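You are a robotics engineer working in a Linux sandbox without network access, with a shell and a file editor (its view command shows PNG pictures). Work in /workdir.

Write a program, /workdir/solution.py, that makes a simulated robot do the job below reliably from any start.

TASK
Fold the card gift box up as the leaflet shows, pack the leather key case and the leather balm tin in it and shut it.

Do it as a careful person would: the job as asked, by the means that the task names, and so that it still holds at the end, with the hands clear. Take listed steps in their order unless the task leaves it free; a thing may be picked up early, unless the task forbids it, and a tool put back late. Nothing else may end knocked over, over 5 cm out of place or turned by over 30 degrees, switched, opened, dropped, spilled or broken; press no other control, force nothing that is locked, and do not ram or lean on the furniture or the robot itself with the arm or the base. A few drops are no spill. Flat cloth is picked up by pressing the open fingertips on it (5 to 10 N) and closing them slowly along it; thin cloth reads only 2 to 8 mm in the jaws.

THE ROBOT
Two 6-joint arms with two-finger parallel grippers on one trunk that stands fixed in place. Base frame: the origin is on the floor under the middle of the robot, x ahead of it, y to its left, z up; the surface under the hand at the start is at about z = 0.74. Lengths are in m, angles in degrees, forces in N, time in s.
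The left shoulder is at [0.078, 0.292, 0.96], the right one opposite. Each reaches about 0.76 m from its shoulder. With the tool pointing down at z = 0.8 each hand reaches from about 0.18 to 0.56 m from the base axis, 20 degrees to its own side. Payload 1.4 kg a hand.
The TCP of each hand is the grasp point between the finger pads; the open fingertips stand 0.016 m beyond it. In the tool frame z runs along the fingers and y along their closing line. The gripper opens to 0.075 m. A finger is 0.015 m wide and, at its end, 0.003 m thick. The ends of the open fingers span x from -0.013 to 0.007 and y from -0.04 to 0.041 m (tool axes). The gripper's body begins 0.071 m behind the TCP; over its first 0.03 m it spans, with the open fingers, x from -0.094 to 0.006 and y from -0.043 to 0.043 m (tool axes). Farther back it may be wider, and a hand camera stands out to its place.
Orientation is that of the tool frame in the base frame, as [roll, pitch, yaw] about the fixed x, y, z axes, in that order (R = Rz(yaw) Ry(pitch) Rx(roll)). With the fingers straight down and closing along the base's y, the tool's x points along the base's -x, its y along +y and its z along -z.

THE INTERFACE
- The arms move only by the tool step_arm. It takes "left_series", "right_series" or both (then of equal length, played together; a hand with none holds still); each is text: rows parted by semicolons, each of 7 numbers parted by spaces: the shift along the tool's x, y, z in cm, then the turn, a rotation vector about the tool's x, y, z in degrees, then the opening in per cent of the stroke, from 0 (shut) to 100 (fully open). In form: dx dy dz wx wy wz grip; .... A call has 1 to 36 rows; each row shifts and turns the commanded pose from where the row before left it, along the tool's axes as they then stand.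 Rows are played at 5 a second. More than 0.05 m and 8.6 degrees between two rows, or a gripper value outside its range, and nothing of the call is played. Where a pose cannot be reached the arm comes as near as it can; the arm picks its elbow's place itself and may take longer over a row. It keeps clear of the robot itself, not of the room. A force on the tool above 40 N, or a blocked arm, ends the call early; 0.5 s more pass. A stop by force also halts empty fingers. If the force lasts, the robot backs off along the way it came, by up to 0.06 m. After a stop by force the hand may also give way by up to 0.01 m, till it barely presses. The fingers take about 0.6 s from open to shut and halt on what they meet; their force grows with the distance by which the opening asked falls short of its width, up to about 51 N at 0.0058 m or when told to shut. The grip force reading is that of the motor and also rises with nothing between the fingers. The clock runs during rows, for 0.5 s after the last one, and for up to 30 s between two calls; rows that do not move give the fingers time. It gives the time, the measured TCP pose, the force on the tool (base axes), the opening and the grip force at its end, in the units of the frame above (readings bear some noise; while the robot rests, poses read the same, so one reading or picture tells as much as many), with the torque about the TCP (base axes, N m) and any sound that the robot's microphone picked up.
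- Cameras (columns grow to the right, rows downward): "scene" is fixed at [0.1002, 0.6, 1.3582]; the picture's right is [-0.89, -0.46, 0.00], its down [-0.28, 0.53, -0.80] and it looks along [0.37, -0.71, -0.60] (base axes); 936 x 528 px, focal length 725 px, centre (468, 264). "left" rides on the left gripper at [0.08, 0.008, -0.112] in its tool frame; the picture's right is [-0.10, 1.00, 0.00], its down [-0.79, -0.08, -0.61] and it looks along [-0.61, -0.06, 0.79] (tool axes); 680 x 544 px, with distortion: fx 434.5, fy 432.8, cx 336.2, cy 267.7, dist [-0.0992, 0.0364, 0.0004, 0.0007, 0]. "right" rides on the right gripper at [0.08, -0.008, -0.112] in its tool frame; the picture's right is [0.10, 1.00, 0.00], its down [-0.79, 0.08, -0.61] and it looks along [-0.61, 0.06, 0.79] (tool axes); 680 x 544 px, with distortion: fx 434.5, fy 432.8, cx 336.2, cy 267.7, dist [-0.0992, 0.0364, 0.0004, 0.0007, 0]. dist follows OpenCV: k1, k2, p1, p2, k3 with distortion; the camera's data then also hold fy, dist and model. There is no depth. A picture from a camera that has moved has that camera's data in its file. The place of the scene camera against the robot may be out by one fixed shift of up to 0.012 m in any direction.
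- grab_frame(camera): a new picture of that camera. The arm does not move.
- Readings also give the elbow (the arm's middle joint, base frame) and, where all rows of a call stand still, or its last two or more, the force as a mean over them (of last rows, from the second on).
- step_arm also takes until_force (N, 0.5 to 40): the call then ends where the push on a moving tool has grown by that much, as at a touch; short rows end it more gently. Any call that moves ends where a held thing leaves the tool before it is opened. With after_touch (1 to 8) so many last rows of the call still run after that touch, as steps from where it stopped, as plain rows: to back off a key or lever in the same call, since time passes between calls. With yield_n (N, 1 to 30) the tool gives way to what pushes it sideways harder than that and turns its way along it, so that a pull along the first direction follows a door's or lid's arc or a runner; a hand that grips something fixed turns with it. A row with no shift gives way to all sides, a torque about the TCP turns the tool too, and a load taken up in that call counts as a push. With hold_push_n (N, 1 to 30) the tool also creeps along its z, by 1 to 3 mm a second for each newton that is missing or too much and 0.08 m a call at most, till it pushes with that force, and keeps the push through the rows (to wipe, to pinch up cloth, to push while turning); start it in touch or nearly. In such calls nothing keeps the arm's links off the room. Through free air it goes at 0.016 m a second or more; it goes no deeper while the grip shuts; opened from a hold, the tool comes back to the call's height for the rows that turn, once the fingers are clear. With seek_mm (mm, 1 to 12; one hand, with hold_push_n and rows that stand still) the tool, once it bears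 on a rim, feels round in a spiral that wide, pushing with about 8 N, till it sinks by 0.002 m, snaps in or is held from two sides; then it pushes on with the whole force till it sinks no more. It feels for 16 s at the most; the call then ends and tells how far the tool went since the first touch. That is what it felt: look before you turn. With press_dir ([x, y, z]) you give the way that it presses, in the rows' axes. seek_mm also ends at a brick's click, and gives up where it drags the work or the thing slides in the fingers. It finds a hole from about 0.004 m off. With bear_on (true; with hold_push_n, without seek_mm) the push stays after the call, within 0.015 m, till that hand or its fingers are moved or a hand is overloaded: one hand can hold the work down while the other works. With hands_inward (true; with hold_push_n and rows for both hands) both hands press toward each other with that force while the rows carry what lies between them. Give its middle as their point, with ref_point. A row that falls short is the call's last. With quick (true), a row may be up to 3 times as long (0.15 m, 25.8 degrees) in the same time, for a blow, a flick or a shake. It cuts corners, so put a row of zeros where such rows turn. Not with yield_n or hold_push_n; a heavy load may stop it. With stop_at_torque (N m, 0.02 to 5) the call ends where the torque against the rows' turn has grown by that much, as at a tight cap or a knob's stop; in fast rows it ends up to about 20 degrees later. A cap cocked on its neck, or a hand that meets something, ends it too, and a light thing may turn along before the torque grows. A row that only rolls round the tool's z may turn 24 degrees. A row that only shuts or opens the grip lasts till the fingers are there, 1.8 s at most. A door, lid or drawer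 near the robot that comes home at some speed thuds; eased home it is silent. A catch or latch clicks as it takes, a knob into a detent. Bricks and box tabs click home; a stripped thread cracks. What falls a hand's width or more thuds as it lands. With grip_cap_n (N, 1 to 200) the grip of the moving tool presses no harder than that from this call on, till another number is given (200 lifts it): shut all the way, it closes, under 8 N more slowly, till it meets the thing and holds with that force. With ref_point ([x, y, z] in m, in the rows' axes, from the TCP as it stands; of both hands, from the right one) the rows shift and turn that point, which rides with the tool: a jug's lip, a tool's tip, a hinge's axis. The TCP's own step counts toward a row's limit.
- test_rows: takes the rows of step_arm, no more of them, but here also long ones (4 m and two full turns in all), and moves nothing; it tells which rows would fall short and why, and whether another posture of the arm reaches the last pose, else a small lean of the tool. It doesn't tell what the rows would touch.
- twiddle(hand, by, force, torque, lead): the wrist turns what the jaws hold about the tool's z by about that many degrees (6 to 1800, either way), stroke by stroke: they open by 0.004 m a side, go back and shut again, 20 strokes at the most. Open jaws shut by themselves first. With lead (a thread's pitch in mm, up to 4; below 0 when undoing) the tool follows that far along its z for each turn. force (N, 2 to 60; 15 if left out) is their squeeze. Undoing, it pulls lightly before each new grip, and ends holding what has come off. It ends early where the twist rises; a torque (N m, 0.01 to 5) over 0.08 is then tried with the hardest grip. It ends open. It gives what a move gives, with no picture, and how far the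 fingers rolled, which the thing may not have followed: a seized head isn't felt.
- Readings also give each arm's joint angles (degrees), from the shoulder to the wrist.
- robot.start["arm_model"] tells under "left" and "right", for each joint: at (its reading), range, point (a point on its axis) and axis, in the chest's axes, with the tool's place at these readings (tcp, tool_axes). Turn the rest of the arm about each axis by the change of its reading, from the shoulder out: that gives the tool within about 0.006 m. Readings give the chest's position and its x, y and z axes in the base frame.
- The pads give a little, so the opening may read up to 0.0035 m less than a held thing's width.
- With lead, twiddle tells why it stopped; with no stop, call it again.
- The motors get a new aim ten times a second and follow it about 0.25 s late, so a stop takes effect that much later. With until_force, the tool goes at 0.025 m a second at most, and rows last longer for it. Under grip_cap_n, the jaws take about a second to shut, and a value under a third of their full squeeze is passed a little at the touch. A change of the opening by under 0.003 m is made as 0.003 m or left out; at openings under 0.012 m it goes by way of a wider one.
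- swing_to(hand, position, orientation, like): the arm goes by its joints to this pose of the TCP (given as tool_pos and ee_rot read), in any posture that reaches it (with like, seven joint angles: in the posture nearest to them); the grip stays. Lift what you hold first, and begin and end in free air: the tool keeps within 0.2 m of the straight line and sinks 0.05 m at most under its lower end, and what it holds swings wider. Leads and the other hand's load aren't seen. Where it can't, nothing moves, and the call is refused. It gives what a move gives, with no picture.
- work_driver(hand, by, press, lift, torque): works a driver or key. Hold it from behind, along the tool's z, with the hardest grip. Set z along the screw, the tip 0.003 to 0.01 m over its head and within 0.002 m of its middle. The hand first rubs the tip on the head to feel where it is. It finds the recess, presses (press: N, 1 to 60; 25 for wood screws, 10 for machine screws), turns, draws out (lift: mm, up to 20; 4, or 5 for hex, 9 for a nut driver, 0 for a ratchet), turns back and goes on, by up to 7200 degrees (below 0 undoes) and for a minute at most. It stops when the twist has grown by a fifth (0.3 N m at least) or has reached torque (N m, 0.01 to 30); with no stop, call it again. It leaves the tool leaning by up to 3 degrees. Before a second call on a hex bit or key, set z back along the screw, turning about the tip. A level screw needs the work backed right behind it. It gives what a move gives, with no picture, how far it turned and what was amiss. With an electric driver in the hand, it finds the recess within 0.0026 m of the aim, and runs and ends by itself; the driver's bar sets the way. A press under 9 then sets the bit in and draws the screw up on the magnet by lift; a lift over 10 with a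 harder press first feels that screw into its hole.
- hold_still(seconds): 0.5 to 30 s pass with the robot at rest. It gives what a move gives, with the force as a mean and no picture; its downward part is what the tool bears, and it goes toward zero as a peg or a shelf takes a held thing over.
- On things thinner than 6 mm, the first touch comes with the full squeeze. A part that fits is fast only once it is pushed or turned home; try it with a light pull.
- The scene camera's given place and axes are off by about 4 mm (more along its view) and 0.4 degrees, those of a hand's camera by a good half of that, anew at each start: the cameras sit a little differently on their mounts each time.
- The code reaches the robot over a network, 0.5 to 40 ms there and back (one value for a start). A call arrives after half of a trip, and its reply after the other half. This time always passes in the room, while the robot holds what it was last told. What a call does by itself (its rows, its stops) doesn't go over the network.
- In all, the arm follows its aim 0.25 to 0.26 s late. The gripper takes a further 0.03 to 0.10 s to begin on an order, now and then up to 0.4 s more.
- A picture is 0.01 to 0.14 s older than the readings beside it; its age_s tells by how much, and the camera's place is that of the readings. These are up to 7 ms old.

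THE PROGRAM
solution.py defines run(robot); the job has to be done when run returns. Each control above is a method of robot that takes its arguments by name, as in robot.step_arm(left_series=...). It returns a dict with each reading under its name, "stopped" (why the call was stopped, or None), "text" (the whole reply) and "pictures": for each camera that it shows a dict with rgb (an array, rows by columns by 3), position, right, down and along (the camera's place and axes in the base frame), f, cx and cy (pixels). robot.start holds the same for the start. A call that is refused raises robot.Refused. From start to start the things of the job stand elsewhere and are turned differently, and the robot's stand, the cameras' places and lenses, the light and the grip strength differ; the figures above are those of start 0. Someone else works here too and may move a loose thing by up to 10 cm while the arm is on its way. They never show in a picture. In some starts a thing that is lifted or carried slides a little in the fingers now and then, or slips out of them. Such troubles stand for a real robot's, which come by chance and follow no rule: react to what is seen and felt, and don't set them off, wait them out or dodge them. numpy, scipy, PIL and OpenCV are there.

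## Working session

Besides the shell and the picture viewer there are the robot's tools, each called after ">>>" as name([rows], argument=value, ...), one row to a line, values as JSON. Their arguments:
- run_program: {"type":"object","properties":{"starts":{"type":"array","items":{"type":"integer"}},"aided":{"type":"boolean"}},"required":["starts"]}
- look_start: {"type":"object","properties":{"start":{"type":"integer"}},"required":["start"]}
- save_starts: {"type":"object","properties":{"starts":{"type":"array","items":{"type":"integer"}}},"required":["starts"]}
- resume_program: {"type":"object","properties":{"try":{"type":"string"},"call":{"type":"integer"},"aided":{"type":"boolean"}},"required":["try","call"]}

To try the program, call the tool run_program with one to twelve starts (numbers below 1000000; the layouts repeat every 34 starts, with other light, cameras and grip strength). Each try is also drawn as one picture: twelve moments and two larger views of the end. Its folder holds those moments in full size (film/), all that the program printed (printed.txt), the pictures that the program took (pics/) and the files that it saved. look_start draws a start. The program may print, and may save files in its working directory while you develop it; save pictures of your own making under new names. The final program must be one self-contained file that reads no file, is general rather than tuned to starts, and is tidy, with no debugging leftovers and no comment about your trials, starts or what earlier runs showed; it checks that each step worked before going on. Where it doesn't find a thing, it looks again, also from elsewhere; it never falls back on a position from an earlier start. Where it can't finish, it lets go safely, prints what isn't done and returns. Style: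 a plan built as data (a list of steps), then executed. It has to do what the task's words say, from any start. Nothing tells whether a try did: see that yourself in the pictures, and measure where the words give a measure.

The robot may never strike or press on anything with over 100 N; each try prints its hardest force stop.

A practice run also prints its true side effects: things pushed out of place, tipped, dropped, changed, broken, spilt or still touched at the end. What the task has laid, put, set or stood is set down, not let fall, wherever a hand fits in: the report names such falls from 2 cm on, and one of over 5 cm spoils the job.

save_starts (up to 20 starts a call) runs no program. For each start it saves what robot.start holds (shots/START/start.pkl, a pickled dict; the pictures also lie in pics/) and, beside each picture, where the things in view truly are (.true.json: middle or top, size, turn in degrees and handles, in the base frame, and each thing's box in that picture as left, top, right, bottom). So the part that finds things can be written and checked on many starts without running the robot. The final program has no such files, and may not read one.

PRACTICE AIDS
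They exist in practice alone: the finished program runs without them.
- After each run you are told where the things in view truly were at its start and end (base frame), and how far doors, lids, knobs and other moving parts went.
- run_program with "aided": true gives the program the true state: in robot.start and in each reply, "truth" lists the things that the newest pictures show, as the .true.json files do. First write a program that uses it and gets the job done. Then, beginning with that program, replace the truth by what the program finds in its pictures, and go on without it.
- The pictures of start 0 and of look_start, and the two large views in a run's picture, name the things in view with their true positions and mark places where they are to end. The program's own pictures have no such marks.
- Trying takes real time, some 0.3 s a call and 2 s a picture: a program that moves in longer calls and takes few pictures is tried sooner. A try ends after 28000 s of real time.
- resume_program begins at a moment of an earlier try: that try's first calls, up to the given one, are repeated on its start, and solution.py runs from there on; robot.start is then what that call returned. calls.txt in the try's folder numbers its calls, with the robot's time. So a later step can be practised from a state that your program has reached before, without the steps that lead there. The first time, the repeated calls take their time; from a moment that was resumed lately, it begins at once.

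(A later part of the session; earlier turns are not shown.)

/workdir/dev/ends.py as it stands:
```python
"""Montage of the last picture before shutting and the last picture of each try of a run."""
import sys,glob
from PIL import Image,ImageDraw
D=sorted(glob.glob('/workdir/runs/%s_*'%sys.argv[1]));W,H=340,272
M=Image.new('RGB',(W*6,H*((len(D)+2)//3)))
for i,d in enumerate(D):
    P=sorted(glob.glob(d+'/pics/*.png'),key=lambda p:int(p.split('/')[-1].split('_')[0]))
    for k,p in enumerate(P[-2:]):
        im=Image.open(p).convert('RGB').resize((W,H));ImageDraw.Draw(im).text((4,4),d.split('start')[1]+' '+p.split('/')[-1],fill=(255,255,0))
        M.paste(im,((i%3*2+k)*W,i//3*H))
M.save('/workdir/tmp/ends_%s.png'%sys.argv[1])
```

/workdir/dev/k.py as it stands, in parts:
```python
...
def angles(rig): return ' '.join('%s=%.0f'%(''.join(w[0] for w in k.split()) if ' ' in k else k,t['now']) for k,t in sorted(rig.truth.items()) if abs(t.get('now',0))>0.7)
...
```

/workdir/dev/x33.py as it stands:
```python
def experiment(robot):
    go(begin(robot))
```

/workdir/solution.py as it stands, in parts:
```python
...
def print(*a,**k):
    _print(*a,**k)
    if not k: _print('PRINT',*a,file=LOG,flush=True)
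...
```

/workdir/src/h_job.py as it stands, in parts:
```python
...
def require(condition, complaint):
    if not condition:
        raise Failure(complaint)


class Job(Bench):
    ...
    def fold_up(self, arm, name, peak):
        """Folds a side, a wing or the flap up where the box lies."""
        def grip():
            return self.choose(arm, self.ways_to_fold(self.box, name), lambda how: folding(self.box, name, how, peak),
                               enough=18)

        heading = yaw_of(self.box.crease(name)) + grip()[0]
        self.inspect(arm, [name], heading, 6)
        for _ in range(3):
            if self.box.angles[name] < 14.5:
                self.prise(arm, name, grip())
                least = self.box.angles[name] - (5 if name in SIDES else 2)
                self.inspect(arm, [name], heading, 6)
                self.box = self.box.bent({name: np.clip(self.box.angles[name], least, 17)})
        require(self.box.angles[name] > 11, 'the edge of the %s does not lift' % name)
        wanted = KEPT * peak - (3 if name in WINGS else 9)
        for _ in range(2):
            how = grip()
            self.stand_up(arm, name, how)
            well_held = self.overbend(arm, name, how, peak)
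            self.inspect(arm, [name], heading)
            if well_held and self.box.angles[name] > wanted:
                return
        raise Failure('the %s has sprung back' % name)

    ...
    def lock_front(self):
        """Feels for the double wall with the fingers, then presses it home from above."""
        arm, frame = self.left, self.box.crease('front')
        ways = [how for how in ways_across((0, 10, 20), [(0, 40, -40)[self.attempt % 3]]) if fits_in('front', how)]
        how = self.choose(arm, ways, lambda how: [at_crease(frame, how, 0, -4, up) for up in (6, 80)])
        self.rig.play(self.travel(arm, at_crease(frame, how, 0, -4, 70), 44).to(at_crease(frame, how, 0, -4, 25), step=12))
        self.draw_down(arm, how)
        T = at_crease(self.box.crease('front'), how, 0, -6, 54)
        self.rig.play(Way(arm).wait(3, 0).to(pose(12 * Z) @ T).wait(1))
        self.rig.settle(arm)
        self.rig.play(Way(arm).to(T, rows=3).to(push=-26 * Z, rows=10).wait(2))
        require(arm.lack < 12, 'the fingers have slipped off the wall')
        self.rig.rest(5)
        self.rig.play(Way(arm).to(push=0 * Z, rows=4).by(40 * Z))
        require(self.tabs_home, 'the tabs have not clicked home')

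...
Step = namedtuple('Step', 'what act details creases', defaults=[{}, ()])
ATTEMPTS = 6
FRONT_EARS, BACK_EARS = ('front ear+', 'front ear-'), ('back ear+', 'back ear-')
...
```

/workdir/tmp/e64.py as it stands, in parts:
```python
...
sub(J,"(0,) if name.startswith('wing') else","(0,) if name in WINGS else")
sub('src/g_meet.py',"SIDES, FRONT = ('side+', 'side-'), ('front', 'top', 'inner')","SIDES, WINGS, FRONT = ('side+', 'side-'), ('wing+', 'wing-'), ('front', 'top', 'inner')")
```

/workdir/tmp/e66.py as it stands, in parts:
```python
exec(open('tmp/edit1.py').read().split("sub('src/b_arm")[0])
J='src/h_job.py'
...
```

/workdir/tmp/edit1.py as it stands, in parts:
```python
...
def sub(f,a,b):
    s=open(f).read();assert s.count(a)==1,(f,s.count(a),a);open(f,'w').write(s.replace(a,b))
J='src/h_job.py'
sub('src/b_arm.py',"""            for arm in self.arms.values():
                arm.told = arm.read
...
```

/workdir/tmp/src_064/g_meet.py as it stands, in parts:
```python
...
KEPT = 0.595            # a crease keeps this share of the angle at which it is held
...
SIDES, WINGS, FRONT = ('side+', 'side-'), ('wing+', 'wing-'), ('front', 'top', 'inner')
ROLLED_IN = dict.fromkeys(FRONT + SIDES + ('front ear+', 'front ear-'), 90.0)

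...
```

```bash
cd /workdir && for s in 1011 319 347 352; do python3 dev/brief.py 066_start$s "fold one side" | grep "==\|STOP\|PRINT\|stand_up:18\|prise:25\| look .*s[+-]=" | sed 's/(hand on something outside)//; s/m0.000//g; s/ a\[[^]]*\]//; s/ F\[[^]]*\]//' | cut -c1-105; done
```

```text
== 066_start1011
 69 look R  s6091 474 -71 151 s-=1 | err [0 1] -0.4 s-=0  
 76 prise:25 R[-100 29 6] g33.7/0 | 477 -71 151 s-=4 
 79 look R  s6163 476 -72 151 s-=6 | err [0 1] -0.3 s-=6  
 86 prise:25 R[-103 29 7] g47.4/14 | 479 -72 151 s-=30 
 89 prise:25 R[-104 30 6] g47.4/12 | 479 -72 151 s-=30 
 93 look R  s6221 478 -73 151 s-=11 | err [0 1] -0.4 s-=9  
 99 stand_up:18 R[-116 32 24] g0.0/40 | 446 -57 150 
PRINT Trying to fold one side up: the side- has not come up
 108 look L  s5008 447 -56 150 s+=-2 s-=10 | err [0 -1] -0.2 s+=0 s-=10  
 111 look R  s5666 447 -58 150 s-=13 | err [-1 0] -0.6 s-=10  
 118 prise:25 R[-105 4 9] g47.6/10 | 448 -58 150 s-=34 
 121 prise:25 R[-105 5 8] g47.6/12 | 448 -58 151 s-=34 
 125 look R  s5665 446 -57 150 s-=16 | err [0 0] -0.4 s-=13  
 129 stand_up:18 R[-87 2 42] g2.0/51 | 445 -54 150 s-=89 
 134 look R m0.009 s4808 447 -54 150 s-=89 | err [1 1] -0.5 s-=87  
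== 066_start319
 79 look L  s6732 424 33 186 s-=-0 | err [1 -2] -0.3 s-=0  
 86 prise:25 L[-82 -31 0] g25.0/0 | 430 32 186 s-=2 
 89 look L  s6695 429 34 185 s-=1 | err [1 -2] -0.4 s-=2  
 96 prise:25 L[-90 -4 1] g23.9/0 | 432 34 186 s-=7 
 99 look L  s6886 431 36 185 s-=5 | err [1 -1] -0.4 s-=7  
 STOP 106 stopped in row 18 (left hand): the arm was blocked 
 106 prise:25 L[-112 -2 15] g43.9/0 | 433 33 186 s-=10 
 STOP 109 stopped in row 18 (left hand): the arm was blocked 
 109 prise:25 L[-111 -2 13] g43.9/0 | 433 33 185 s-=12 
 115 look L  s6859 432 35 185 s-=11 | err [1 -2] -0.2 s-=10  
 121 stand_up:18 L[-108 -3 26] g0.0/45 | 405 20 195 
PRINT Trying to fold one side up: the side- has not come up
 130 look L  s5178 405 22 195 s+=0 s-=9 | err [0 -1] -0.1 s+=0 s-=10  
 132 look L  s6737 404 22 195 s-=11 | err [1 -2] -0.3 s-=10  
 139 prise:25 L[-105 -27 5] g46.9/15 | 404 20 195 s-=33 
 142 prise:25 L[-106 -34 5] g47.0/13 | 404 20 195 s-=31 
 146 look L  s6722 402 21 195 s-=11 | err [0 -1] -0.3 s-=11  
 151 stand_up:18 L[-110 -27 28] g0.0/45 | 378 9 200 
PRINT Trying to fold one side up: the side- has not come up
 160 look L  s4624 379 10 200 s+=0 s-=10 | err [0 -1] -0.1 s+=0 s-=11  
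 162 look L  s6054 377 10 200 s-=11 | err [1 -1] -0.2 s-=11  
 169 prise:25 L[-106 -27 5] g47.2/15 | 374 6 201 s-=32 
 172 prise:25 L[-107 -27 4] g47.4/13 | 373 6 201 s-=31 
 176 look L  s5956 372 6 201 s-=12 | err [0 -1] -0.4 s-=12  
 182 stand_up:18 L[-88 23 42] g1.9/60 | 369 4 201 s-=89 
 187 look L m0.003 s5177 374 4 200 s-=89 | err [0 -1] -0.4 s-=87  
== 066_start347
 94 look R  s6872 403 -120 179 s-=0 | err [1 2] -0.1 s-=0  
 101 prise:25 R[-105 26 5] g46.8/16 | 401 -118 179 s-=23 
 104 prise:25 R[-103 30 2] g47.9/11 | 401 -118 179 s-=27 
 108 look R  s6896 400 -120 179 s-=16 | err [0 2] -0.2 s-=8  
 114 stand_up:18 R[-103 1 26] g0.0/42 | 375 -122 180 
PRINT Trying to fold one side up: the side- has not come up
 123 look L  s5584 375 -122 180 s+=0 s-=7 | err [-1 0] -0.2 s+=0 s-=7  
 131 look R  s6870 409 -201 179 s-=10 | err [1 3] -0.1 s-=8  
 138 prise:25 R[-105 -22 5] g47.5/14 | 404 -199 180 s-=25 
 141 prise:25 R[-105 -23 4] g47.5/14 | 404 -199 180 s-=28 
 145 look R  s6918 403 -201 180 s-=10 | err [1 3] -0.1 s-=9  
 151 stand_up:18 R[-88 3 44] g2.1/55 | 399 -198 181 s-=88 
 158 look R m0.001 s6057 404 -200 180 s-=89 | err [1 2] 0.0 s-=87  
== 066_start352
 64 look R  s6482 436 -9 168 s-=1 | err [0 1] -0.3 s-=-0  
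 70 prise:25 R[-87 6 1] g26.0/0 | 441 -9 168 s-=4 
 73 look R  s6623 441 -10 168 s-=4 | err [1 1] -0.0 s-=4  
 80 prise:25 R[-103 3 6] g46.0/8 | 438 -10 167 s-=24 
 83 prise:25 R[-104 4 4] g46.7/17 | 438 -10 167 s-=26 
 87 look R  s6477 431 -10 168 s-=7 | err [0 1] -0.1 s-=7  
 94 prise:25 R[-103 3 6] g46.0/16 | 430 -10 168 s-=28 
 97 prise:25 R[-104 4 5] g46.7/18 | 429 -9 168 s-=26 
 101 look R  s6313 424 -10 168 s-=9 | err [0 1] -0.1 s-=8  
 106 stand_up:18 R[-119 24 28] g0.0/46 | 389 -3 164 
PRINT Trying to fold one side up: the side- has not come up
 115 look L  s5210 390 -2 164 s+=-0 s-=7 | err [0 -1] 0.2 s+=0 s-=8  
 118 look R  s6078 389 -5 163 s-=8 | err [0 2] -0.2 s-=8  
 122 prise:25 R[-103 27 6] g47.6/10 | 390 -3 163 s-=30 
 125 prise:25 R[-104 27 5] g46.7/16 | 390 -3 163 s-=31 
 129 look R  s6025 388 -5 163 s-=18 | err [0 2] -0.4 s-=9  
 133 stand_up:18 R[-88 28 43] g2.1/60 | 384 -2 164 s-=88 
 138 look R m0.003 s5286 391 -3 164 s-=89 | err [0 2] 0.0 s-=86  
```

```bash
cd /workdir && cp tmp/src_064/*.py src/ && cat > tmp/e67.py <<'E'
exec(open('tmp/edit1.py').read().split("sub('src/b_arm")[0])
J='src/h_job.py'
sub(J,"        wanted = KEPT * peak - (3 if name in WINGS else 9)\n","")
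sub(J,"self.box.angles[name] > wanted:","self.box.angles[name] > KEPT * peak - LEEWAY[name]:")
sub('src/g_meet.py',"ROLLED_IN = ","LEEWAY = dict.fromkeys(SIDES, 9) | dict.fromkeys(WINGS, 3) | {'flap': 16}       # by how much a fold may fall short\nROLLED_IN = ")
sub(J,"require(arm.lack < 12, 'the fingers have slipped off the wall')","require(arm.lack < 18, 'the fingers have slipped off the wall')")
sub(J,"ATTEMPTS = 6","ATTEMPTS = 8")
E
python3 tmp/e67.py && dev/mk.sh dev/x33.py && dev/dry.sh 0 6 13 28; cat src/[a-y]_*.py > solution.py && diff tmp/solution_064.py solution.py; python3 -c "import solution; print(len(solution.PLAN), solution.ATTEMPTS)"; grep -n "open(\|pickle\|truth\|debug" solution.py; cp solution.py tmp/solution_067.py
```

```text
1252a1253
> LEEWAY = dict.fromkeys(SIDES, 9) | dict.fromkeys(WINGS, 3) | {'flap': 16}       # by how much a fold may fall short
1656d1656
<         wanted = KEPT * peak - (3 if name in WINGS else 9)
1662c1662
<             if well_held and self.box.angles[name] > wanted:
---
>             if well_held and self.box.angles[name] > KEPT * peak - LEEWAY[name]:
1878c1878
<         require(arm.lack < 12, 'the fingers have slipped off the wall')
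---
>         require(arm.lack < 18, 'the fingers have slipped off the wall')
2186c2186
< ATTEMPTS = 6
---
> ATTEMPTS = 8
19 8
```

>>> run_program(starts=[1024,1025,1026,1027,1028,1029,1030,1031,1032,1033,1034,1035])

```text
start 1024: the program ran to its end; ended at 1065 s after 400 calls; force stops 0; side effects: none; picture: runs/067_start1024/film.png
truly, at the start (base frame, m): card gift box middle [0.479, -0.181, 0.741], turned 177.0 degrees; leather key case middle [0.637, 0.129, 0.75], turned 115.0 degrees; card gift box inside top [0.479, -0.182, 0.743], turned 177.0 degrees; leather balm tin middle [0.508, 0.139, 0.75], turned -89.0 degrees; card gift box right lid wing middle [0.368, -0.357, 0.741], turned to 0.0 degrees (shut 90.0, open 0.0); card gift box lid flap middle [0.464, -0.442, 0.741], turned to 0.0 degrees (shut 90.0, open 0.0); card gift box right back ear middle [0.362, -0.266, 0.741], turned to 0.0 degrees (shut 90.0, open 0.0); card gift box lid middle [0.469, -0.36, 0.741], turned to -0.0 degrees (shut 90.0, open 0.0); card gift box back wall middle [0.474, -0.273, 0.741], turned to -0.0 degrees (shut 90.0, open 0.0); card gift box right side middle [0.367, -0.174, 0.741], turned to -0.0 degrees (shut 90.0, open 0.0); card gift box left lid wing middle [0.569, -0.368, 0.741], turned to 0.0 degrees (shut 90.0, open 0.0)
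truly, at the end (base frame, m): card gift box middle [0.411, 0.014, 0.741], turned -178.0 degrees; card gift box right front ear middle [0.352, 0.076, 0.767], turned to 89.6 degrees (shut 90.0, open 0.0); card gift box wall top middle [0.41, 0.077, 0.792], turned to 93.4 degrees (shut 90.0, open 0.0)
truly, parts that move: card gift box right lid wing turns from 90 (shut) to 0 (open) degrees: 0 at the start, 0 to 155.4 on the way, 89.6 at the end; card gift box lid flap turns from 90 (shut) to 0 (open) degrees: 0 at the start, 0 to 121.4 on the way, 86.6 at the end; card gift box right back ear turns from 90 (shut) to 0 (open) degrees: 0 at the start, -26.5 to 155.9 on the way, 89.5 at the end; card gift box lid turns from 90 (shut) to 0 (open) degrees: -0 at the start, -0.4 to 93.1 on the way, 93.1 at the end; card gift box back wall turns from 90 (shut) to 0 (open) degrees: -0 at the start, -1.5 to 90.5 on the way, 87.6 at the end; card gift box right side turns from 90 (shut) to 0 (open) degrees: -0 at the start, -0 to 147.6 on the way, 89.8 at the end; card gift box left lid wing turns from 90 (shut) to 0 (open) degrees: 0 at the start, 0 to 159.9 on the way, 93.1 at the end; card gift box right front ear turns from 90 (shut) to 0 (open) degrees: -0 at the start, -26.2 to 152 on the way, 89.6 at the end
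The box is folded, packed and shut.

start 1025: the program ran to its end; ended at 1065 s after 411 calls; force stops 0; side effects: none; picture: runs/067_start1025/film.png
truly, at the start (base frame, m): card gift box middle [0.455, -0.19, 0.741], turned -179.0 degrees; leather key case middle [0.583, 0.0, 0.75], turned -119.0 degrees; card gift box inside top [0.455, -0.192, 0.743], turned -179.0 degrees; leather balm tin middle [0.459, 0.041, 0.75], turned -61.0 degrees; card gift box right side middle [0.343, -0.193, 0.741], turned to -0.0 degrees (shut 90.0, open 0.0); card gift box right back ear middle [0.345, -0.284, 0.741], turned to 0.0 degrees (shut 90.0, open 0.0); card gift box right front ear middle [0.341, -0.1, 0.741], turned to -0.0 degrees (shut 90.0, open 0.0); card gift box inner wall middle [0.452, -0.04, 0.741], turned to -0.0 degrees (shut 90.0, open 0.0); card gift box back wall middle [0.457, -0.282, 0.741], turned to -0.0 degrees (shut 90.0, open 0.0); card gift box right lid wing middle [0.358, -0.375, 0.741], turned to 0.0 degrees (shut 90.0, open 0.0); card gift box wall top middle [0.452, -0.069, 0.741], turned to -0.0 degrees (shut 90.0, open 0.0); card gift box front wall middle [0.453, -0.098, 0.741], turned to -0.0 degrees (shut 90.0, open 0.0); card gift box lid middle [0.459, -0.369, 0.741], turned to -0.0 degrees (shut 90.0, open 0.0); card gift box left side middle [0.567, -0.188, 0.741], turned to -0.0 degrees (shut 90.0, open 0.0); card gift box left back ear middle [0.569, -0.279, 0.741], turned to 0.0 degrees (shut 90.0, open 0.0); card gift box left front ear middle [0.565, -0.095, 0.741], turned to -0.0 degrees (shut 90.0, open 0.0)
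truly, at the end (base frame, m): card gift box middle [0.4, 0.02, 0.741], turned -180.0 degrees; card gift box right front ear middle [0.342, 0.083, 0.767], turned to 89.6 degrees (shut 90.0, open 0.0); card gift box wall top middle [0.399, 0.083, 0.792], turned to 91.8 degrees (shut 90.0, open 0.0); card gift box front wall middle [0.399, 0.087, 0.767], turned to 89.4 degrees (shut 90.0, open 0.0); card gift box inner wall middle [0.399, 0.08, 0.767], turned to 87.4 degrees (shut 90.0, open 0.0)
truly, parts that move: card gift box right side turns from 90 (shut) to 0 (open) degrees: -0 at the start, -0 to 147.2 on the way, 89.8 at the end; card gift box right back ear turns from 90 (shut) to 0 (open) degrees: 0 at the start, -25.3 to 155.9 on the way, 89.5 at the end; card gift box right front ear turns from 90 (shut) to 0 (open) degrees: -0 at the start, -25 to 153.1 on the way, 89.6 at the end; card gift box inner wall turns from 90 (shut) to 0 (open) degrees: -0 at the start, -0 to 107.8 on the way, 87.4 at the end; card gift box back wall turns from 90 (shut) to 0 (open) degrees: -0 at the start, -2.1 to 90.5 on the way, 87.6 at the end; card gift box right lid wing turns from 90 (shut) to 0 (open) degrees: 0 at the start, 0 to 159.2 on the way, 92.7 at the end; card gift box wall top turns from 90 (shut) to 0 (open) degrees: -0 at the start, -0.1 to 97.4 on the way, 91.8 at the end; card gift box front wall turns from 90 (shut) to 0 (open) degrees: -0 at the start, -1.5 to 90.5 on the way, 89.4 at the end
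Trying to put the key case aside: the key case is not between the fingers
The box is folded, packed and shut.

start 1026: the program ran to its end; ended at 1073 s after 417 calls; force stops 0; side effects: none; picture: runs/067_start1026/film.png
truly, at the start (base frame, m): card gift box middle [0.493, -0.204, 0.741], turned -149.0 degrees; leather key case middle [0.638, 0.017, 0.75], turned 158.0 degrees; card gift box inside top [0.494, -0.206, 0.743], turned -149.0 degrees; leather balm tin middle [0.477, 0.091, 0.75], turned -96.0 degrees; card gift box right front ear middle [0.35, -0.183, 0.741], turned to -0.0 degrees (shut 90.0, open 0.0); card gift box right side middle [0.397, -0.262, 0.741], turned to -0.0 degrees (shut 90.0, open 0.0); card gift box right back ear middle [0.445, -0.341, 0.741], turned to 0.0 degrees (shut 90.0, open 0.0); card gift box front wall middle [0.446, -0.125, 0.741], turned to -0.0 degrees (shut 90.0, open 0.0); card gift box wall top middle [0.431, -0.101, 0.741], turned to -0.0 degrees (shut 90.0, open 0.0); card gift box inner wall middle [0.416, -0.076, 0.741], turned to -0.0 degrees (shut 90.0, open 0.0); card gift box back wall middle [0.541, -0.283, 0.741], turned to -0.0 degrees (shut 90.0, open 0.0); card gift box right lid wing middle [0.501, -0.412, 0.741], turned to 0.0 degrees (shut 90.0, open 0.0); card gift box left front ear middle [0.541, -0.067, 0.741], turned to -0.0 degrees (shut 90.0, open 0.0); card gift box left side middle [0.589, -0.146, 0.741], turned to -0.0 degrees (shut 90.0, open 0.0); card gift box lid middle [0.586, -0.358, 0.741], turned to -0.0 degrees (shut 90.0, open 0.0); card gift box left back ear middle [0.637, -0.225, 0.741], turned to 0.0 degrees (shut 90.0, open 0.0)
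truly, at the end (base frame, m): card gift box middle [0.408, 0.012, 0.741], turned -180.0 degrees; card gift box right front ear middle [0.351, 0.075, 0.767], turned to 89.6 degrees (shut 90.0, open 0.0); card gift box wall top middle [0.408, 0.076, 0.793], turned to 90.4 degrees (shut 90.0, open 0.0); card gift box front wall middle [0.408, 0.079, 0.767], turned to 89.4 degrees (shut 90.0, open 0.0)
truly, parts that move: card gift box right front ear turns from 90 (shut) to 0 (open) degrees: -0 at the start, -25.6 to 152.4 on the way, 89.6 at the end; card gift box right side turns from 90 (shut) to 0 (open) degrees: -0 at the start, -0 to 147.3 on the way, 89.8 at the end; card gift box right back ear turns from 90 (shut) to 0 (open) degrees: 0 at the start, -25.9 to 156 on the way, 89.5 at the end; card gift box front wall turns from 90 (shut) to 0 (open) degrees: -0 at the start, -1.2 to 90.4 on the way, 89.4 at the end; card gift box wall top turns from 90 (shut) to 0 (open) degrees: -0 at the start, -0.1 to 97.4 on the way, 90.4 at the end; card gift box inner wall turns from 90 (shut) to 0 (open) degrees: -0 at the start, -0 to 108.5 on the way, 88.8 at the end; card gift box back wall turns from 90 (shut) to 0 (open) degrees: -0 at the start, -1.5 to 90.5 on the way, 87.6 at the end; card gift box right lid wing turns from 90 (shut) to 0 (open) degrees: 0 at the start, 0 to 159.9 on the way, 93.2 at the end
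The box is folded, packed and shut.

start 1027: the program ran to its end; ended at 1004 s after 393 calls; force stops 0; side effects: none; picture: runs/067_start1027/film.png
truly, at the start (base frame, m): card gift box middle [0.377, -0.043, 0.741], turned -177.0 degrees; leather key case middle [0.469, 0.227, 0.75], turned -172.0 degrees; card gift box inside top [0.377, -0.045, 0.743], turned -177.0 degrees; leather balm tin middle [0.362, 0.222, 0.75], turned -115.0 degrees; card gift box right side middle [0.265, -0.049, 0.741], turned to -0.0 degrees (shut 90.0, open 0.0); card gift box right back ear middle [0.27, -0.14, 0.741], turned to 0.0 degrees (shut 90.0, open 0.0); card gift box right front ear middle [0.261, 0.044, 0.741], turned to -0.0 degrees (shut 90.0, open 0.0); card gift box back wall middle [0.382, -0.135, 0.741], turned to -0.0 degrees (shut 90.0, open 0.0); card gift box front wall middle [0.373, 0.049, 0.741], turned to -0.0 degrees (shut 90.0, open 0.0); card gift box wall top middle [0.371, 0.078, 0.741], turned to -0.0 degrees (shut 90.0, open 0.0); card gift box right lid wing middle [0.286, -0.23, 0.741], turned to 0.0 degrees (shut 90.0, open 0.0); card gift box inner wall middle [0.37, 0.106, 0.741], turned to -0.0 degrees (shut 90.0, open 0.0); card gift box lid middle [0.386, -0.222, 0.741], turned to -0.0 degrees (shut 90.0, open 0.0); card gift box left side middle [0.489, -0.037, 0.741], turned to -0.0 degrees (shut 90.0, open 0.0); card gift box left back ear middle [0.494, -0.129, 0.741], turned to 0.0 degrees (shut 90.0, open 0.0); card gift box left front ear middle [0.484, 0.055, 0.741], turned to -0.0 degrees (shut 90.0, open 0.0)
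truly, at the end (base frame, m): card gift box middle [0.366, 0.014, 0.741], turned -180.0 degrees; card gift box right front ear middle [0.309, 0.077, 0.767], turned to 89.6 degrees (shut 90.0, open 0.0); card gift box wall top middle [0.366, 0.077, 0.792], turned to 91.0 degrees (shut 90.0, open 0.0); card gift box front wall middle [0.366, 0.08, 0.767], turned to 89.4 degrees (shut 90.0, open 0.0); card gift box inner wall middle [0.366, 0.073, 0.767], turned to 88.2 degrees (shut 90.0, open 0.0); card gift box lid flap middle [0.366, 0.069, 0.769], turned to 86.4 degrees (shut 90.0, open 0.0); card gift box right back ear middle [0.309, -0.05, 0.767], turned to 89.6 degrees (shut 90.0, open 0.0)
truly, parts that move: card gift box right side turns from 90 (shut) to 0 (open) degrees: -0 at the start, -0 to 146.9 on the way, 89.8 at the end; card gift box right back ear turns from 90 (shut) to 0 (open) degrees: 0 at the start, -24.7 to 155.7 on the way, 89.6 at the end; card gift box right front ear turns from 90 (shut) to 0 (open) degrees: -0 at the start, -24.4 to 152.4 on the way, 89.6 at the end; card gift box back wall turns from 90 (shut) to 0 (open) degrees: -0 at the start, -1.7 to 90.5 on the way, 87.6 at the end; card gift box front wall turns from 90 (shut) to 0 (open) degrees: -0 at the start, -2.4 to 90.5 on the way, 89.4 at the end; card gift box wall top turns from 90 (shut) to 0 (open) degrees: -0 at the start, -0.1 to 97.4 on the way, 91 at the end; card gift box right lid wing turns from 90 (shut) to 0 (open) degrees: 0 at the start, 0 to 158.4 on the way, 92.7 at the end; card gift box inner wall turns from 90 (shut) to 0 (open) degrees: -0 at the start, -0.1 to 107.9 on the way, 88.2 at the end
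The box is folded, packed and shut.

start 1028: the program ran to its end; ended at 1017 s after 398 calls; force stops 0; side effects: none; picture: runs/067_start1028/film.png
truly, at the start (base frame, m): card gift box middle [0.407, -0.038, 0.741], turned -170.0 degrees; leather key case middle [0.516, 0.215, 0.75], turned 30.0 degrees; card gift box inside top [0.407, -0.04, 0.743], turned -170.0 degrees; leather balm tin middle [0.405, 0.184, 0.75], turned -80.0 degrees; card gift box right lid wing middle [0.339, -0.235, 0.741], turned to 0.0 degrees (shut 90.0, open 0.0); card gift box lid flap middle [0.452, -0.296, 0.741], turned to 0.0 degrees (shut 90.0, open 0.0); card gift box lid middle [0.438, -0.215, 0.741], turned to -0.0 degrees (shut 90.0, open 0.0); card gift box right back ear middle [0.312, -0.148, 0.741], turned to 0.0 degrees (shut 90.0, open 0.0); card gift box back wall middle [0.423, -0.129, 0.741], turned to -0.0 degrees (shut 90.0, open 0.0); card gift box left lid wing middle [0.538, -0.2, 0.741], turned to 0.0 degrees (shut 90.0, open 0.0)
truly, at the end (base frame, m): card gift box middle [0.395, 0.016, 0.741], turned -180.0 degrees; card gift box right front ear middle [0.337, 0.079, 0.767], turned to 89.6 degrees (shut 90.0, open 0.0); card gift box wall top middle [0.394, 0.079, 0.792], turned to 92.6 degrees (shut 90.0, open 0.0); card gift box front wall middle [0.394, 0.083, 0.767], turned to 89.5 degrees (shut 90.0, open 0.0)
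truly, parts that move: card gift box right lid wing turns from 90 (shut) to 0 (open) degrees: 0 at the start, 0 to 159.7 on the way, 92.6 at the end; card gift box lid flap turns from 90 (shut) to 0 (open) degrees: 0 at the start, 0 to 117.1 on the way, 86.6 at the end; card gift box lid turns from 90 (shut) to 0 (open) degrees: -0 at the start, -1.5 to 93.1 on the way, 93.1 at the end; card gift box right back ear turns from 90 (shut) to 0 (open) degrees: 0 at the start, -25.9 to 155.5 on the way, 89.5 at the end; card gift box back wall turns from 90 (shut) to 0 (open) degrees: -0 at the start, -0.9 to 90.5 on the way, 87.6 at the end; card gift box left lid wing turns from 90 (shut) to 0 (open) degrees: 0 at the start, 0 to 156.9 on the way, 91 at the end; card gift box inner wall turns from 90 (shut) to 0 (open) degrees: -0 at the start, -0 to 101.2 on the way, 86.5 at the end; card gift box wall top turns from 90 (shut) to 0 (open) degrees: -0 at the start, -0.2 to 97.4 on the way, 92.6 at the end
The box is folded, packed and shut.

start 1029: the program ran to its end; ended at 1020 s after 399 calls; force stops 0; side effects: none; picture: runs/067_start1029/film.png
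truly, at the start (base frame, m): card gift box middle [0.448, -0.058, 0.741], turned 148.0 degrees; leather key case middle [0.567, 0.209, 0.75], turned -21.0 degrees; card gift box inside top [0.447, -0.059, 0.743], turned 148.0 degrees; leather balm tin middle [0.443, 0.249, 0.75], turned -82.0 degrees; card gift box lid flap middle [0.311, -0.28, 0.741], turned to 0.0 degrees (shut 90.0, open 0.0); card gift box left lid wing middle [0.438, -0.266, 0.741], turned to 0.0 degrees (shut 90.0, open 0.0); card gift box lid middle [0.354, -0.21, 0.741], turned to -0.0 degrees (shut 90.0, open 0.0); card gift box right lid wing middle [0.267, -0.16, 0.741], turned to 0.0 degrees (shut 90.0, open 0.0); card gift box back wall middle [0.4, -0.136, 0.741], turned to -0.0 degrees (shut 90.0, open 0.0); card gift box left back ear middle [0.495, -0.195, 0.741], turned to 0.0 degrees (shut 90.0, open 0.0); card gift box right back ear middle [0.305, -0.077, 0.741], turned to 0.0 degrees (shut 90.0, open 0.0)
truly, at the end (base frame, m): card gift box middle [0.41, 0.013, 0.741], turned -179.0 degrees; card gift box right front ear middle [0.352, 0.075, 0.767], turned to 89.6 degrees (shut 90.0, open 0.0); card gift box wall top middle [0.409, 0.076, 0.793], turned to 90.0 degrees (shut 90.0, open 0.0); card gift box front wall middle [0.409, 0.079, 0.767], turned to 89.4 degrees (shut 90.0, open 0.0)
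truly, parts that move: card gift box lid flap turns from 90 (shut) to 0 (open) degrees: 0 at the start, 0 to 122.5 on the way, 85.7 at the end; card gift box left lid wing turns from 90 (shut) to 0 (open) degrees: 0 at the start, 0 to 160.8 on the way, 90.4 at the end; card gift box lid turns from 90 (shut) to 0 (open) degrees: -0 at the start, -1.1 to 94 on the way, 94 at the end; card gift box right lid wing turns from 90 (shut) to 0 (open) degrees: 0 at the start, 0 to 161 on the way, 93.7 at the end; card gift box back wall turns from 90 (shut) to 0 (open) degrees: -0 at the start, -1.2 to 90.5 on the way, 87.6 at the end; card gift box left back ear turns from 90 (shut) to 0 (open) degrees: 0 at the start, -28 to 147.2 on the way, 89.5 at the end; card gift box right back ear turns from 90 (shut) to 0 (open) degrees: 0 at the start, -27.8 to 155.5 on the way, 89.5 at the end; card gift box left side turns from 90 (shut) to 0 (open) degrees: -0 at the start, -0 to 148.5 on the way, 89.8 at the end
The box is folded, packed and shut.

start 1030: the program ran to its end; ended at 1094 s after 417 calls; force stops 0; side effects: none; picture: runs/067_start1030/film.png
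truly, at the start (base frame, m): card gift box middle [0.483, 0.036, 0.741], turned -177.0 degrees; leather key case middle [0.642, 0.298, 0.75], turned -112.0 degrees; card gift box inside top [0.483, 0.034, 0.743], turned -177.0 degrees; leather balm tin middle [0.507, 0.284, 0.75], turned -108.0 degrees; card gift box inner wall middle [0.476, 0.185, 0.741], turned to -0.0 degrees (shut 90.0, open 0.0); card gift box right front ear middle [0.367, 0.123, 0.741], turned to -0.0 degrees (shut 90.0, open 0.0); card gift box wall top middle [0.478, 0.157, 0.741], turned to -0.0 degrees (shut 90.0, open 0.0); card gift box front wall middle [0.479, 0.128, 0.741], turned to -0.0 degrees (shut 90.0, open 0.0); card gift box lid flap middle [0.494, -0.226, 0.741], turned to 0.0 degrees (shut 90.0, open 0.0); card gift box right lid wing middle [0.39, -0.151, 0.741], turned to 0.0 degrees (shut 90.0, open 0.0); card gift box right side middle [0.371, 0.031, 0.741], turned to -0.0 degrees (shut 90.0, open 0.0); card gift box left front ear middle [0.591, 0.133, 0.741], turned to -0.0 degrees (shut 90.0, open 0.0); card gift box lid middle [0.491, -0.143, 0.741], turned to -0.0 degrees (shut 90.0, open 0.0); card gift box right back ear middle [0.375, -0.061, 0.741], turned to 0.0 degrees (shut 90.0, open 0.0); card gift box left side middle [0.595, 0.041, 0.741], turned to -0.0 degrees (shut 90.0, open 0.0); card gift box back wall middle [0.487, -0.057, 0.741], turned to -0.0 degrees (shut 90.0, open 0.0)
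truly, at the end (base frame, m): card gift box middle [0.409, 0.02, 0.741], turned -179.0 degrees; card gift box right front ear middle [0.351, 0.083, 0.767], turned to 89.6 degrees (shut 90.0, open 0.0); card gift box wall top middle [0.408, 0.084, 0.792], turned to 90.7 degrees (shut 90.0, open 0.0); card gift box front wall middle [0.408, 0.087, 0.767], turned to 89.4 degrees (shut 90.0, open 0.0)
truly, parts that move: card gift box inner wall turns from 90 (shut) to 0 (open) degrees: -0 at the start, -0 to 100.2 on the way, 88.5 at the end; card gift box right front ear turns from 90 (shut) to 0 (open) degrees: -0 at the start, -25.7 to 152 on the way, 89.6 at the end; card gift box wall top turns from 90 (shut) to 0 (open) degrees: -0 at the start, -0.1 to 97.5 on the way, 90.7 at the end; card gift box front wall turns from 90 (shut) to 0 (open) degrees: -0 at the start, -2.7 to 90.4 on the way, 89.4 at the end; card gift box lid flap turns from 90 (shut) to 0 (open) degrees: 0 at the start, 0 to 119.7 on the way, 86 at the end; card gift box right lid wing turns from 90 (shut) to 0 (open) degrees: 0 at the start, 0 to 159.2 on the way, 92.7 at the end; card gift box right side turns from 90 (shut) to 0 (open) degrees: -0 at the start, -0 to 147.4 on the way, 89.7 at the end; card gift box left front ear turns from 90 (shut) to 0 (open) degrees: -0 at the start, -28.3 to 149.4 on the way, 89.6 at the end
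The box is folded, packed and shut.

start 1031: the program ran to its end; ended at 1020 s after 394 calls; force stops 0; side effects: none; picture: runs/067_start1031/film.png
truly, at the start (base frame, m): card gift box middle [0.439, 0.047, 0.741], turned -161.0 degrees; leather key case middle [0.531, 0.297, 0.75], turned -107.0 degrees; card gift box inside top [0.439, 0.046, 0.743], turned -161.0 degrees; leather balm tin middle [0.407, 0.284, 0.75], turned -59.0 degrees; card gift box right side middle [0.333, 0.01, 0.741], turned to -0.0 degrees (shut 90.0, open 0.0); card gift box right back ear middle [0.364, -0.076, 0.741], turned to 0.0 degrees (shut 90.0, open 0.0); card gift box inner wall middle [0.389, 0.188, 0.741], turned to -0.0 degrees (shut 90.0, open 0.0); card gift box right front ear middle [0.302, 0.097, 0.741], turned to -0.0 degrees (shut 90.0, open 0.0); card gift box wall top middle [0.398, 0.162, 0.741], turned to -0.0 degrees (shut 90.0, open 0.0); card gift box right lid wing middle [0.404, -0.158, 0.741], turned to 0.0 degrees (shut 90.0, open 0.0); card gift box front wall middle [0.408, 0.134, 0.741], turned to -0.0 degrees (shut 90.0, open 0.0); card gift box back wall middle [0.469, -0.04, 0.741], turned to -0.0 degrees (shut 90.0, open 0.0); card gift box lid middle [0.498, -0.122, 0.741], turned to -0.0 degrees (shut 90.0, open 0.0); card gift box left front ear middle [0.514, 0.172, 0.741], turned to -0.0 degrees (shut 90.0, open 0.0); card gift box lid flap middle [0.526, -0.199, 0.741], turned to 0.0 degrees (shut 90.0, open 0.0); card gift box left side middle [0.544, 0.085, 0.741], turned to -0.0 degrees (shut 90.0, open 0.0)
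truly, at the end (base frame, m): card gift box middle [0.391, 0.01, 0.741], turned -179.0 degrees; card gift box wall top middle [0.389, 0.074, 0.792], turned to 94.4 degrees (shut 90.0, open 0.0)
truly, parts that move: card gift box right side turns from 90 (shut) to 0 (open) degrees: -0 at the start, -0 to 147.9 on the way, 89.8 at the end; card gift box right back ear turns from 90 (shut) to 0 (open) degrees: 0 at the start, -27.8 to 155.7 on the way, 89.5 at the end; card gift box inner wall turns from 90 (shut) to 0 (open) degrees: -0 at the start, -0 to 108.8 on the way, 84.8 at the end; card gift box right front ear turns from 90 (shut) to 0 (open) degrees: -0 at the start, -27.4 to 152.4 on the way, 89.6 at the end; card gift box wall top turns from 90 (shut) to 0 (open) degrees: -0 at the start, -0.3 to 97.4 on the way, 94.4 at the end; card gift box right lid wing turns from 90 (shut) to 0 (open) degrees: 0 at the start, 0 to 159.7 on the way, 93.3 at the end; card gift box front wall turns from 90 (shut) to 0 (open) degrees: -0 at the start, -2 to 90.5 on the way, 89.5 at the end; card gift box back wall turns from 90 (shut) to 0 (open) degrees: -0 at the start, -0.8 to 90.5 on the way, 87.6 at the end
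The box is folded, packed and shut.

start 1032: the program ran to its end; ended at 1027 s after 403 calls; force stops 0; side effects: none; picture: runs/067_start1032/film.png
truly, at the start (base frame, m): card gift box middle [0.437, -0.006, 0.741], turned 168.0 degrees; leather key case middle [0.585, 0.298, 0.75], turned -43.0 degrees; card gift box inside top [0.436, -0.008, 0.743], turned 168.0 degrees; leather balm tin middle [0.48, 0.27, 0.75], turned -121.0 degrees; card gift box right back ear middle [0.309, -0.073, 0.741], turned to 0.0 degrees (shut 90.0, open 0.0); card gift box right lid wing middle [0.301, -0.164, 0.741], turned to 0.0 degrees (shut 90.0, open 0.0); card gift box right side middle [0.327, 0.016, 0.741], turned to -0.0 degrees (shut 90.0, open 0.0); card gift box back wall middle [0.418, -0.097, 0.741], turned to -0.0 degrees (shut 90.0, open 0.0); card gift box lid middle [0.4, -0.182, 0.741], turned to -0.0 degrees (shut 90.0, open 0.0); card gift box right front ear middle [0.346, 0.107, 0.741], turned to -0.0 degrees (shut 90.0, open 0.0); card gift box lid flap middle [0.384, -0.263, 0.741], turned to 0.0 degrees (shut 90.0, open 0.0); card gift box front wall middle [0.456, 0.084, 0.741], turned to -0.0 degrees (shut 90.0, open 0.0); card gift box left back ear middle [0.528, -0.119, 0.741], turned to 0.0 degrees (shut 90.0, open 0.0); card gift box left lid wing middle [0.499, -0.205, 0.741], turned to 0.0 degrees (shut 90.0, open 0.0); card gift box wall top middle [0.461, 0.112, 0.741], turned to -0.0 degrees (shut 90.0, open 0.0); card gift box left side middle [0.547, -0.029, 0.741], turned to -0.0 degrees (shut 90.0, open 0.0)
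truly, at the end (base frame, m): card gift box middle [0.396, 0.007, 0.741], turned -179.0 degrees; card gift box right front ear middle [0.337, 0.069, 0.767], turned to 89.6 degrees (shut 90.0, open 0.0); card gift box wall top middle [0.394, 0.07, 0.792], turned to 93.0 degrees (shut 90.0, open 0.0); card gift box right back ear middle [0.339, -0.058, 0.767], turned to 89.5 degrees (shut 90.0, open 0.0); card gift box front wall middle [0.394, 0.073, 0.767], turned to 89.5 degrees (shut 90.0, open 0.0)
truly, parts that move: card gift box right back ear turns from 90 (shut) to 0 (open) degrees: 0 at the start, -27.1 to 156.4 on the way, 89.5 at the end; card gift box right lid wing turns from 90 (shut) to 0 (open) degrees: 0 at the start, 0 to 162.2 on the way, 94.3 at the end; card gift box right side turns from 90 (shut) to 0 (open) degrees: -0 at the start, -0 to 147.7 on the way, 89.8 at the end; card gift box back wall turns from 90 (shut) to 0 (open) degrees: -0 at the start, -1.5 to 90.5 on the way, 87.6 at the end; card gift box lid turns from 90 (shut) to 0 (open) degrees: -0 at the start, -1.5 to 93.7 on the way, 93.7 at the end; card gift box right front ear turns from 90 (shut) to 0 (open) degrees: -0 at the start, -26.8 to 152.1 on the way, 89.6 at the end; card gift box lid flap turns from 90 (shut) to 0 (open) degrees: 0 at the start, 0 to 116 on the way, 86 at the end; card gift box front wall turns from 90 (shut) to 0 (open) degrees: -0 at the start, -2 to 90.5 on the way, 89.5 at the end
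The box is folded, packed and shut.

start 1033: the program ran to its end; ended at 1059 s after 404 calls; force stops 0; side effects: none; picture: runs/067_start1033/film.png
truly, at the start (base frame, m): card gift box middle [0.479, -0.077, 0.741], turned -177.0 degrees; leather key case middle [0.576, 0.225, 0.75], turned 139.0 degrees; card gift box inside top [0.479, -0.079, 0.743], turned -177.0 degrees; leather balm tin middle [0.473, 0.246, 0.75], turned -63.0 degrees; card gift box right side middle [0.367, -0.083, 0.741], turned to -0.0 degrees (shut 90.0, open 0.0); card gift box right back ear middle [0.372, -0.175, 0.741], turned to 0.0 degrees (shut 90.0, open 0.0); card gift box right front ear middle [0.362, 0.009, 0.741], turned to -0.0 degrees (shut 90.0, open 0.0); card gift box right lid wing middle [0.388, -0.264, 0.741], turned to 0.0 degrees (shut 90.0, open 0.0); card gift box back wall middle [0.484, -0.169, 0.741], turned to -0.0 degrees (shut 90.0, open 0.0); card gift box front wall middle [0.474, 0.015, 0.741], turned to -0.0 degrees (shut 90.0, open 0.0); card gift box lid middle [0.488, -0.256, 0.741], turned to -0.0 degrees (shut 90.0, open 0.0); card gift box wall top middle [0.473, 0.044, 0.741], turned to -0.0 degrees (shut 90.0, open 0.0); card gift box inner wall middle [0.471, 0.072, 0.741], turned to -0.0 degrees (shut 90.0, open 0.0); card gift box left side middle [0.591, -0.071, 0.741], turned to -0.0 degrees (shut 90.0, open 0.0); card gift box lid flap middle [0.492, -0.339, 0.741], turned to 0.0 degrees (shut 90.0, open 0.0); card gift box left back ear middle [0.596, -0.163, 0.741], turned to 0.0 degrees (shut 90.0, open 0.0)
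truly, at the end (base frame, m): card gift box middle [0.402, 0.016, 0.741], turned -179.0 degrees; card gift box right front ear middle [0.343, 0.078, 0.767], turned to 89.6 degrees (shut 90.0, open 0.0); card gift box wall top middle [0.401, 0.079, 0.792], turned to 91.6 degrees (shut 90.0, open 0.0); card gift box front wall middle [0.401, 0.082, 0.767], turned to 89.4 degrees (shut 90.0, open 0.0)
truly, parts that move: card gift box right side turns from 90 (shut) to 0 (open) degrees: -0 at the start, -0 to 148.1 on the way, 89.8 at the end; card gift box right back ear turns from 90 (shut) to 0 (open) degrees: 0 at the start, -27.8 to 155.7 on the way, 89.6 at the end; card gift box right front ear turns from 90 (shut) to 0 (open) degrees: -0 at the start, -27.8 to 152.8 on the way, 89.6 at the end; card gift box right lid wing turns from 90 (shut) to 0 (open) degrees: 0 at the start, 0 to 158.9 on the way, 92.6 at the end; card gift box back wall turns from 90 (shut) to 0 (open) degrees: -0 at the start, -1.8 to 90.5 on the way, 87.6 at the end; card gift box front wall turns from 90 (shut) to 0 (open) degrees: -0 at the start, -2.3 to 90.4 on the way, 89.4 at the end; card gift box lid turns from 90 (shut) to 0 (open) degrees: -0 at the start, -1.6 to 93.4 on the way, 93.4 at the end; card gift box wall top turns from 90 (shut) to 0 (open) degrees: -0 at the start, -0.1 to 97.6 on the way, 91.6 at the end
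Trying to pack the key case: the key case is not between the fingers
The box is folded, packed and shut.

start 1034: the program ran to its end; ended at 1075 s after 422 calls; force stops 0; side effects: none; picture: runs/067_start1034/film.png
truly, at the start (base frame, m): card gift box middle [0.431, -0.07, 0.741], turned -174.0 degrees; leather key case middle [0.534, 0.201, 0.75], turned 120.0 degrees; card gift box inside top [0.431, -0.072, 0.743], turned -174.0 degrees; leather balm tin middle [0.417, 0.195, 0.75], turned -72.0 degrees; card gift box right side middle [0.32, -0.082, 0.741], turned to -0.0 degrees (shut 90.0, open 0.0); card gift box right back ear middle [0.329, -0.173, 0.741], turned to 0.0 degrees (shut 90.0, open 0.0); card gift box back wall middle [0.441, -0.162, 0.741], turned to -0.0 degrees (shut 90.0, open 0.0); card gift box right front ear middle [0.31, 0.01, 0.741], turned to -0.0 degrees (shut 90.0, open 0.0); card gift box right lid wing middle [0.35, -0.262, 0.741], turned to 0.0 degrees (shut 90.0, open 0.0); card gift box lid middle [0.45, -0.248, 0.741], turned to -0.0 degrees (shut 90.0, open 0.0); card gift box front wall middle [0.421, 0.022, 0.741], turned to -0.0 degrees (shut 90.0, open 0.0); card gift box wall top middle [0.418, 0.05, 0.741], turned to -0.0 degrees (shut 90.0, open 0.0); card gift box inner wall middle [0.415, 0.079, 0.741], turned to -0.0 degrees (shut 90.0, open 0.0); card gift box left side middle [0.543, -0.058, 0.741], turned to -0.0 degrees (shut 90.0, open 0.0); card gift box left back ear middle [0.552, -0.149, 0.741], turned to 0.0 degrees (shut 90.0, open 0.0); card gift box lid flap middle [0.459, -0.33, 0.741], turned to 0.0 degrees (shut 90.0, open 0.0)
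truly, at the end (base frame, m): card gift box middle [0.405, 0.012, 0.741], turned -179.0 degrees; card gift box right front ear middle [0.347, 0.074, 0.767], turned to 89.6 degrees (shut 90.0, open 0.0); card gift box wall top middle [0.404, 0.075, 0.792], turned to 93.1 degrees (shut 90.0, open 0.0)
truly, parts that move: card gift box right side turns from 90 (shut) to 0 (open) degrees: -0 at the start, -0 to 147 on the way, 89.8 at the end; card gift box right back ear turns from 90 (shut) to 0 (open) degrees: 0 at the start, -25 to 155.3 on the way, 89.6 at the end; card gift box back wall turns from 90 (shut) to 0 (open) degrees: -0 at the start, -1.2 to 90.5 on the way, 87.6 at the end; card gift box right front ear turns from 90 (shut) to 0 (open) degrees: -0 at the start, -24.7 to 152.4 on the way, 89.6 at the end; card gift box right lid wing turns from 90 (shut) to 0 (open) degrees: 0 at the start, 0 to 157.2 on the way, 91.6 at the end; card gift box lid turns from 90 (shut) to 0 (open) degrees: -0 at the start, -0.4 to 94 on the way, 93.3 at the end; card gift box front wall turns from 90 (shut) to 0 (open) degrees: -0 at the start, -2.8 to 90.5 on the way, 89.5 at the end; card gift box wall top turns from 90 (shut) to 0 (open) degrees: -0 at the start, -0.1 to 97.5 on the way, 93.1 at the end
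The box is folded, packed and shut.

start 1035: the program ran to its end; ended at 1068 s after 410 calls; force stops 0; side effects: none; picture: runs/067_start1035/film.png
truly, at the start (base frame, m): card gift box middle [0.46, -0.148, 0.741], turned -153.0 degrees; leather key case middle [0.514, 0.144, 0.75], turned 115.0 degrees; card gift box inside top [0.46, -0.149, 0.743], turned -153.0 degrees; leather balm tin middle [0.392, 0.195, 0.75], turned -76.0 degrees; card gift box right side middle [0.36, -0.199, 0.741], turned to -0.0 degrees (shut 90.0, open 0.0); card gift box right front ear middle [0.318, -0.117, 0.741], turned to -0.0 degrees (shut 90.0, open 0.0); card gift box front wall middle [0.417, -0.066, 0.741], turned to -0.0 degrees (shut 90.0, open 0.0); card gift box right back ear middle [0.402, -0.281, 0.741], turned to 0.0 degrees (shut 90.0, open 0.0); card gift box wall top middle [0.404, -0.04, 0.741], turned to -0.0 degrees (shut 90.0, open 0.0); card gift box inner wall middle [0.391, -0.015, 0.741], turned to -0.0 degrees (shut 90.0, open 0.0); card gift box back wall middle [0.502, -0.23, 0.741], turned to -0.0 degrees (shut 90.0, open 0.0); card gift box right lid wing middle [0.454, -0.356, 0.741], turned to 0.0 degrees (shut 90.0, open 0.0); card gift box left side middle [0.559, -0.096, 0.741], turned to -0.0 degrees (shut 90.0, open 0.0); card gift box left front ear middle [0.516, -0.014, 0.741], turned to -0.0 degrees (shut 90.0, open 0.0); card gift box lid middle [0.542, -0.307, 0.741], turned to -0.0 degrees (shut 90.0, open 0.0); card gift box left back ear middle [0.601, -0.178, 0.741], turned to 0.0 degrees (shut 90.0, open 0.0)
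truly, at the end (base frame, m): card gift box middle [0.398, 0.02, 0.741], turned -179.0 degrees; card gift box right front ear middle [0.34, 0.083, 0.767], turned to 89.6 degrees (shut 90.0, open 0.0); card gift box wall top middle [0.397, 0.084, 0.792], turned to 91.0 degrees (shut 90.0, open 0.0); card gift box front wall middle [0.397, 0.087, 0.767], turned to 89.4 degrees (shut 90.0, open 0.0)
truly, parts that move: card gift box right side turns from 90 (shut) to 0 (open) degrees: -0 at the start, -0 to 147 on the way, 89.8 at the end; card gift box right front ear turns from 90 (shut) to 0 (open) degrees: -0 at the start, -24.5 to 152.7 on the way, 89.6 at the end; card gift box front wall turns from 90 (shut) to 0 (open) degrees: -0 at the start, -1.6 to 90.4 on the way, 89.4 at the end; card gift box right back ear turns from 90 (shut) to 0 (open) degrees: 0 at the start, -24.8 to 155.8 on the way, 89.5 at the end; card gift box wall top turns from 90 (shut) to 0 (open) degrees: -0 at the start, -0.1 to 97.4 on the way, 91 at the end; card gift box inner wall turns from 90 (shut) to 0 (open) degrees: -0 at the start, -0 to 109.8 on the way, 88.2 at the end; card gift box back wall turns from 90 (shut) to 0 (open) degrees: -0 at the start, -2.4 to 90.5 on the way, 87.6 at the end; card gift box right lid wing turns from 90 (shut) to 0 (open) degrees: 0 at the start, 0 to 156.9 on the way, 89.8 at the end
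The box is folded, packed and shut.
```

```bash
cd /workdir && cmp solution.py tmp/solution_067.py && echo same && python3 dev/ends.py 067 && ls -la tmp/ends_067.png && wc -l solution.py && grep -n "open(\|truth\|imwrite\|pickle\|json" solution.py | head
```

```text
same
-rw-r--r-- 1 agent agent 3035512 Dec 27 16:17 tmp/ends_067.png
2222 solution.py
```

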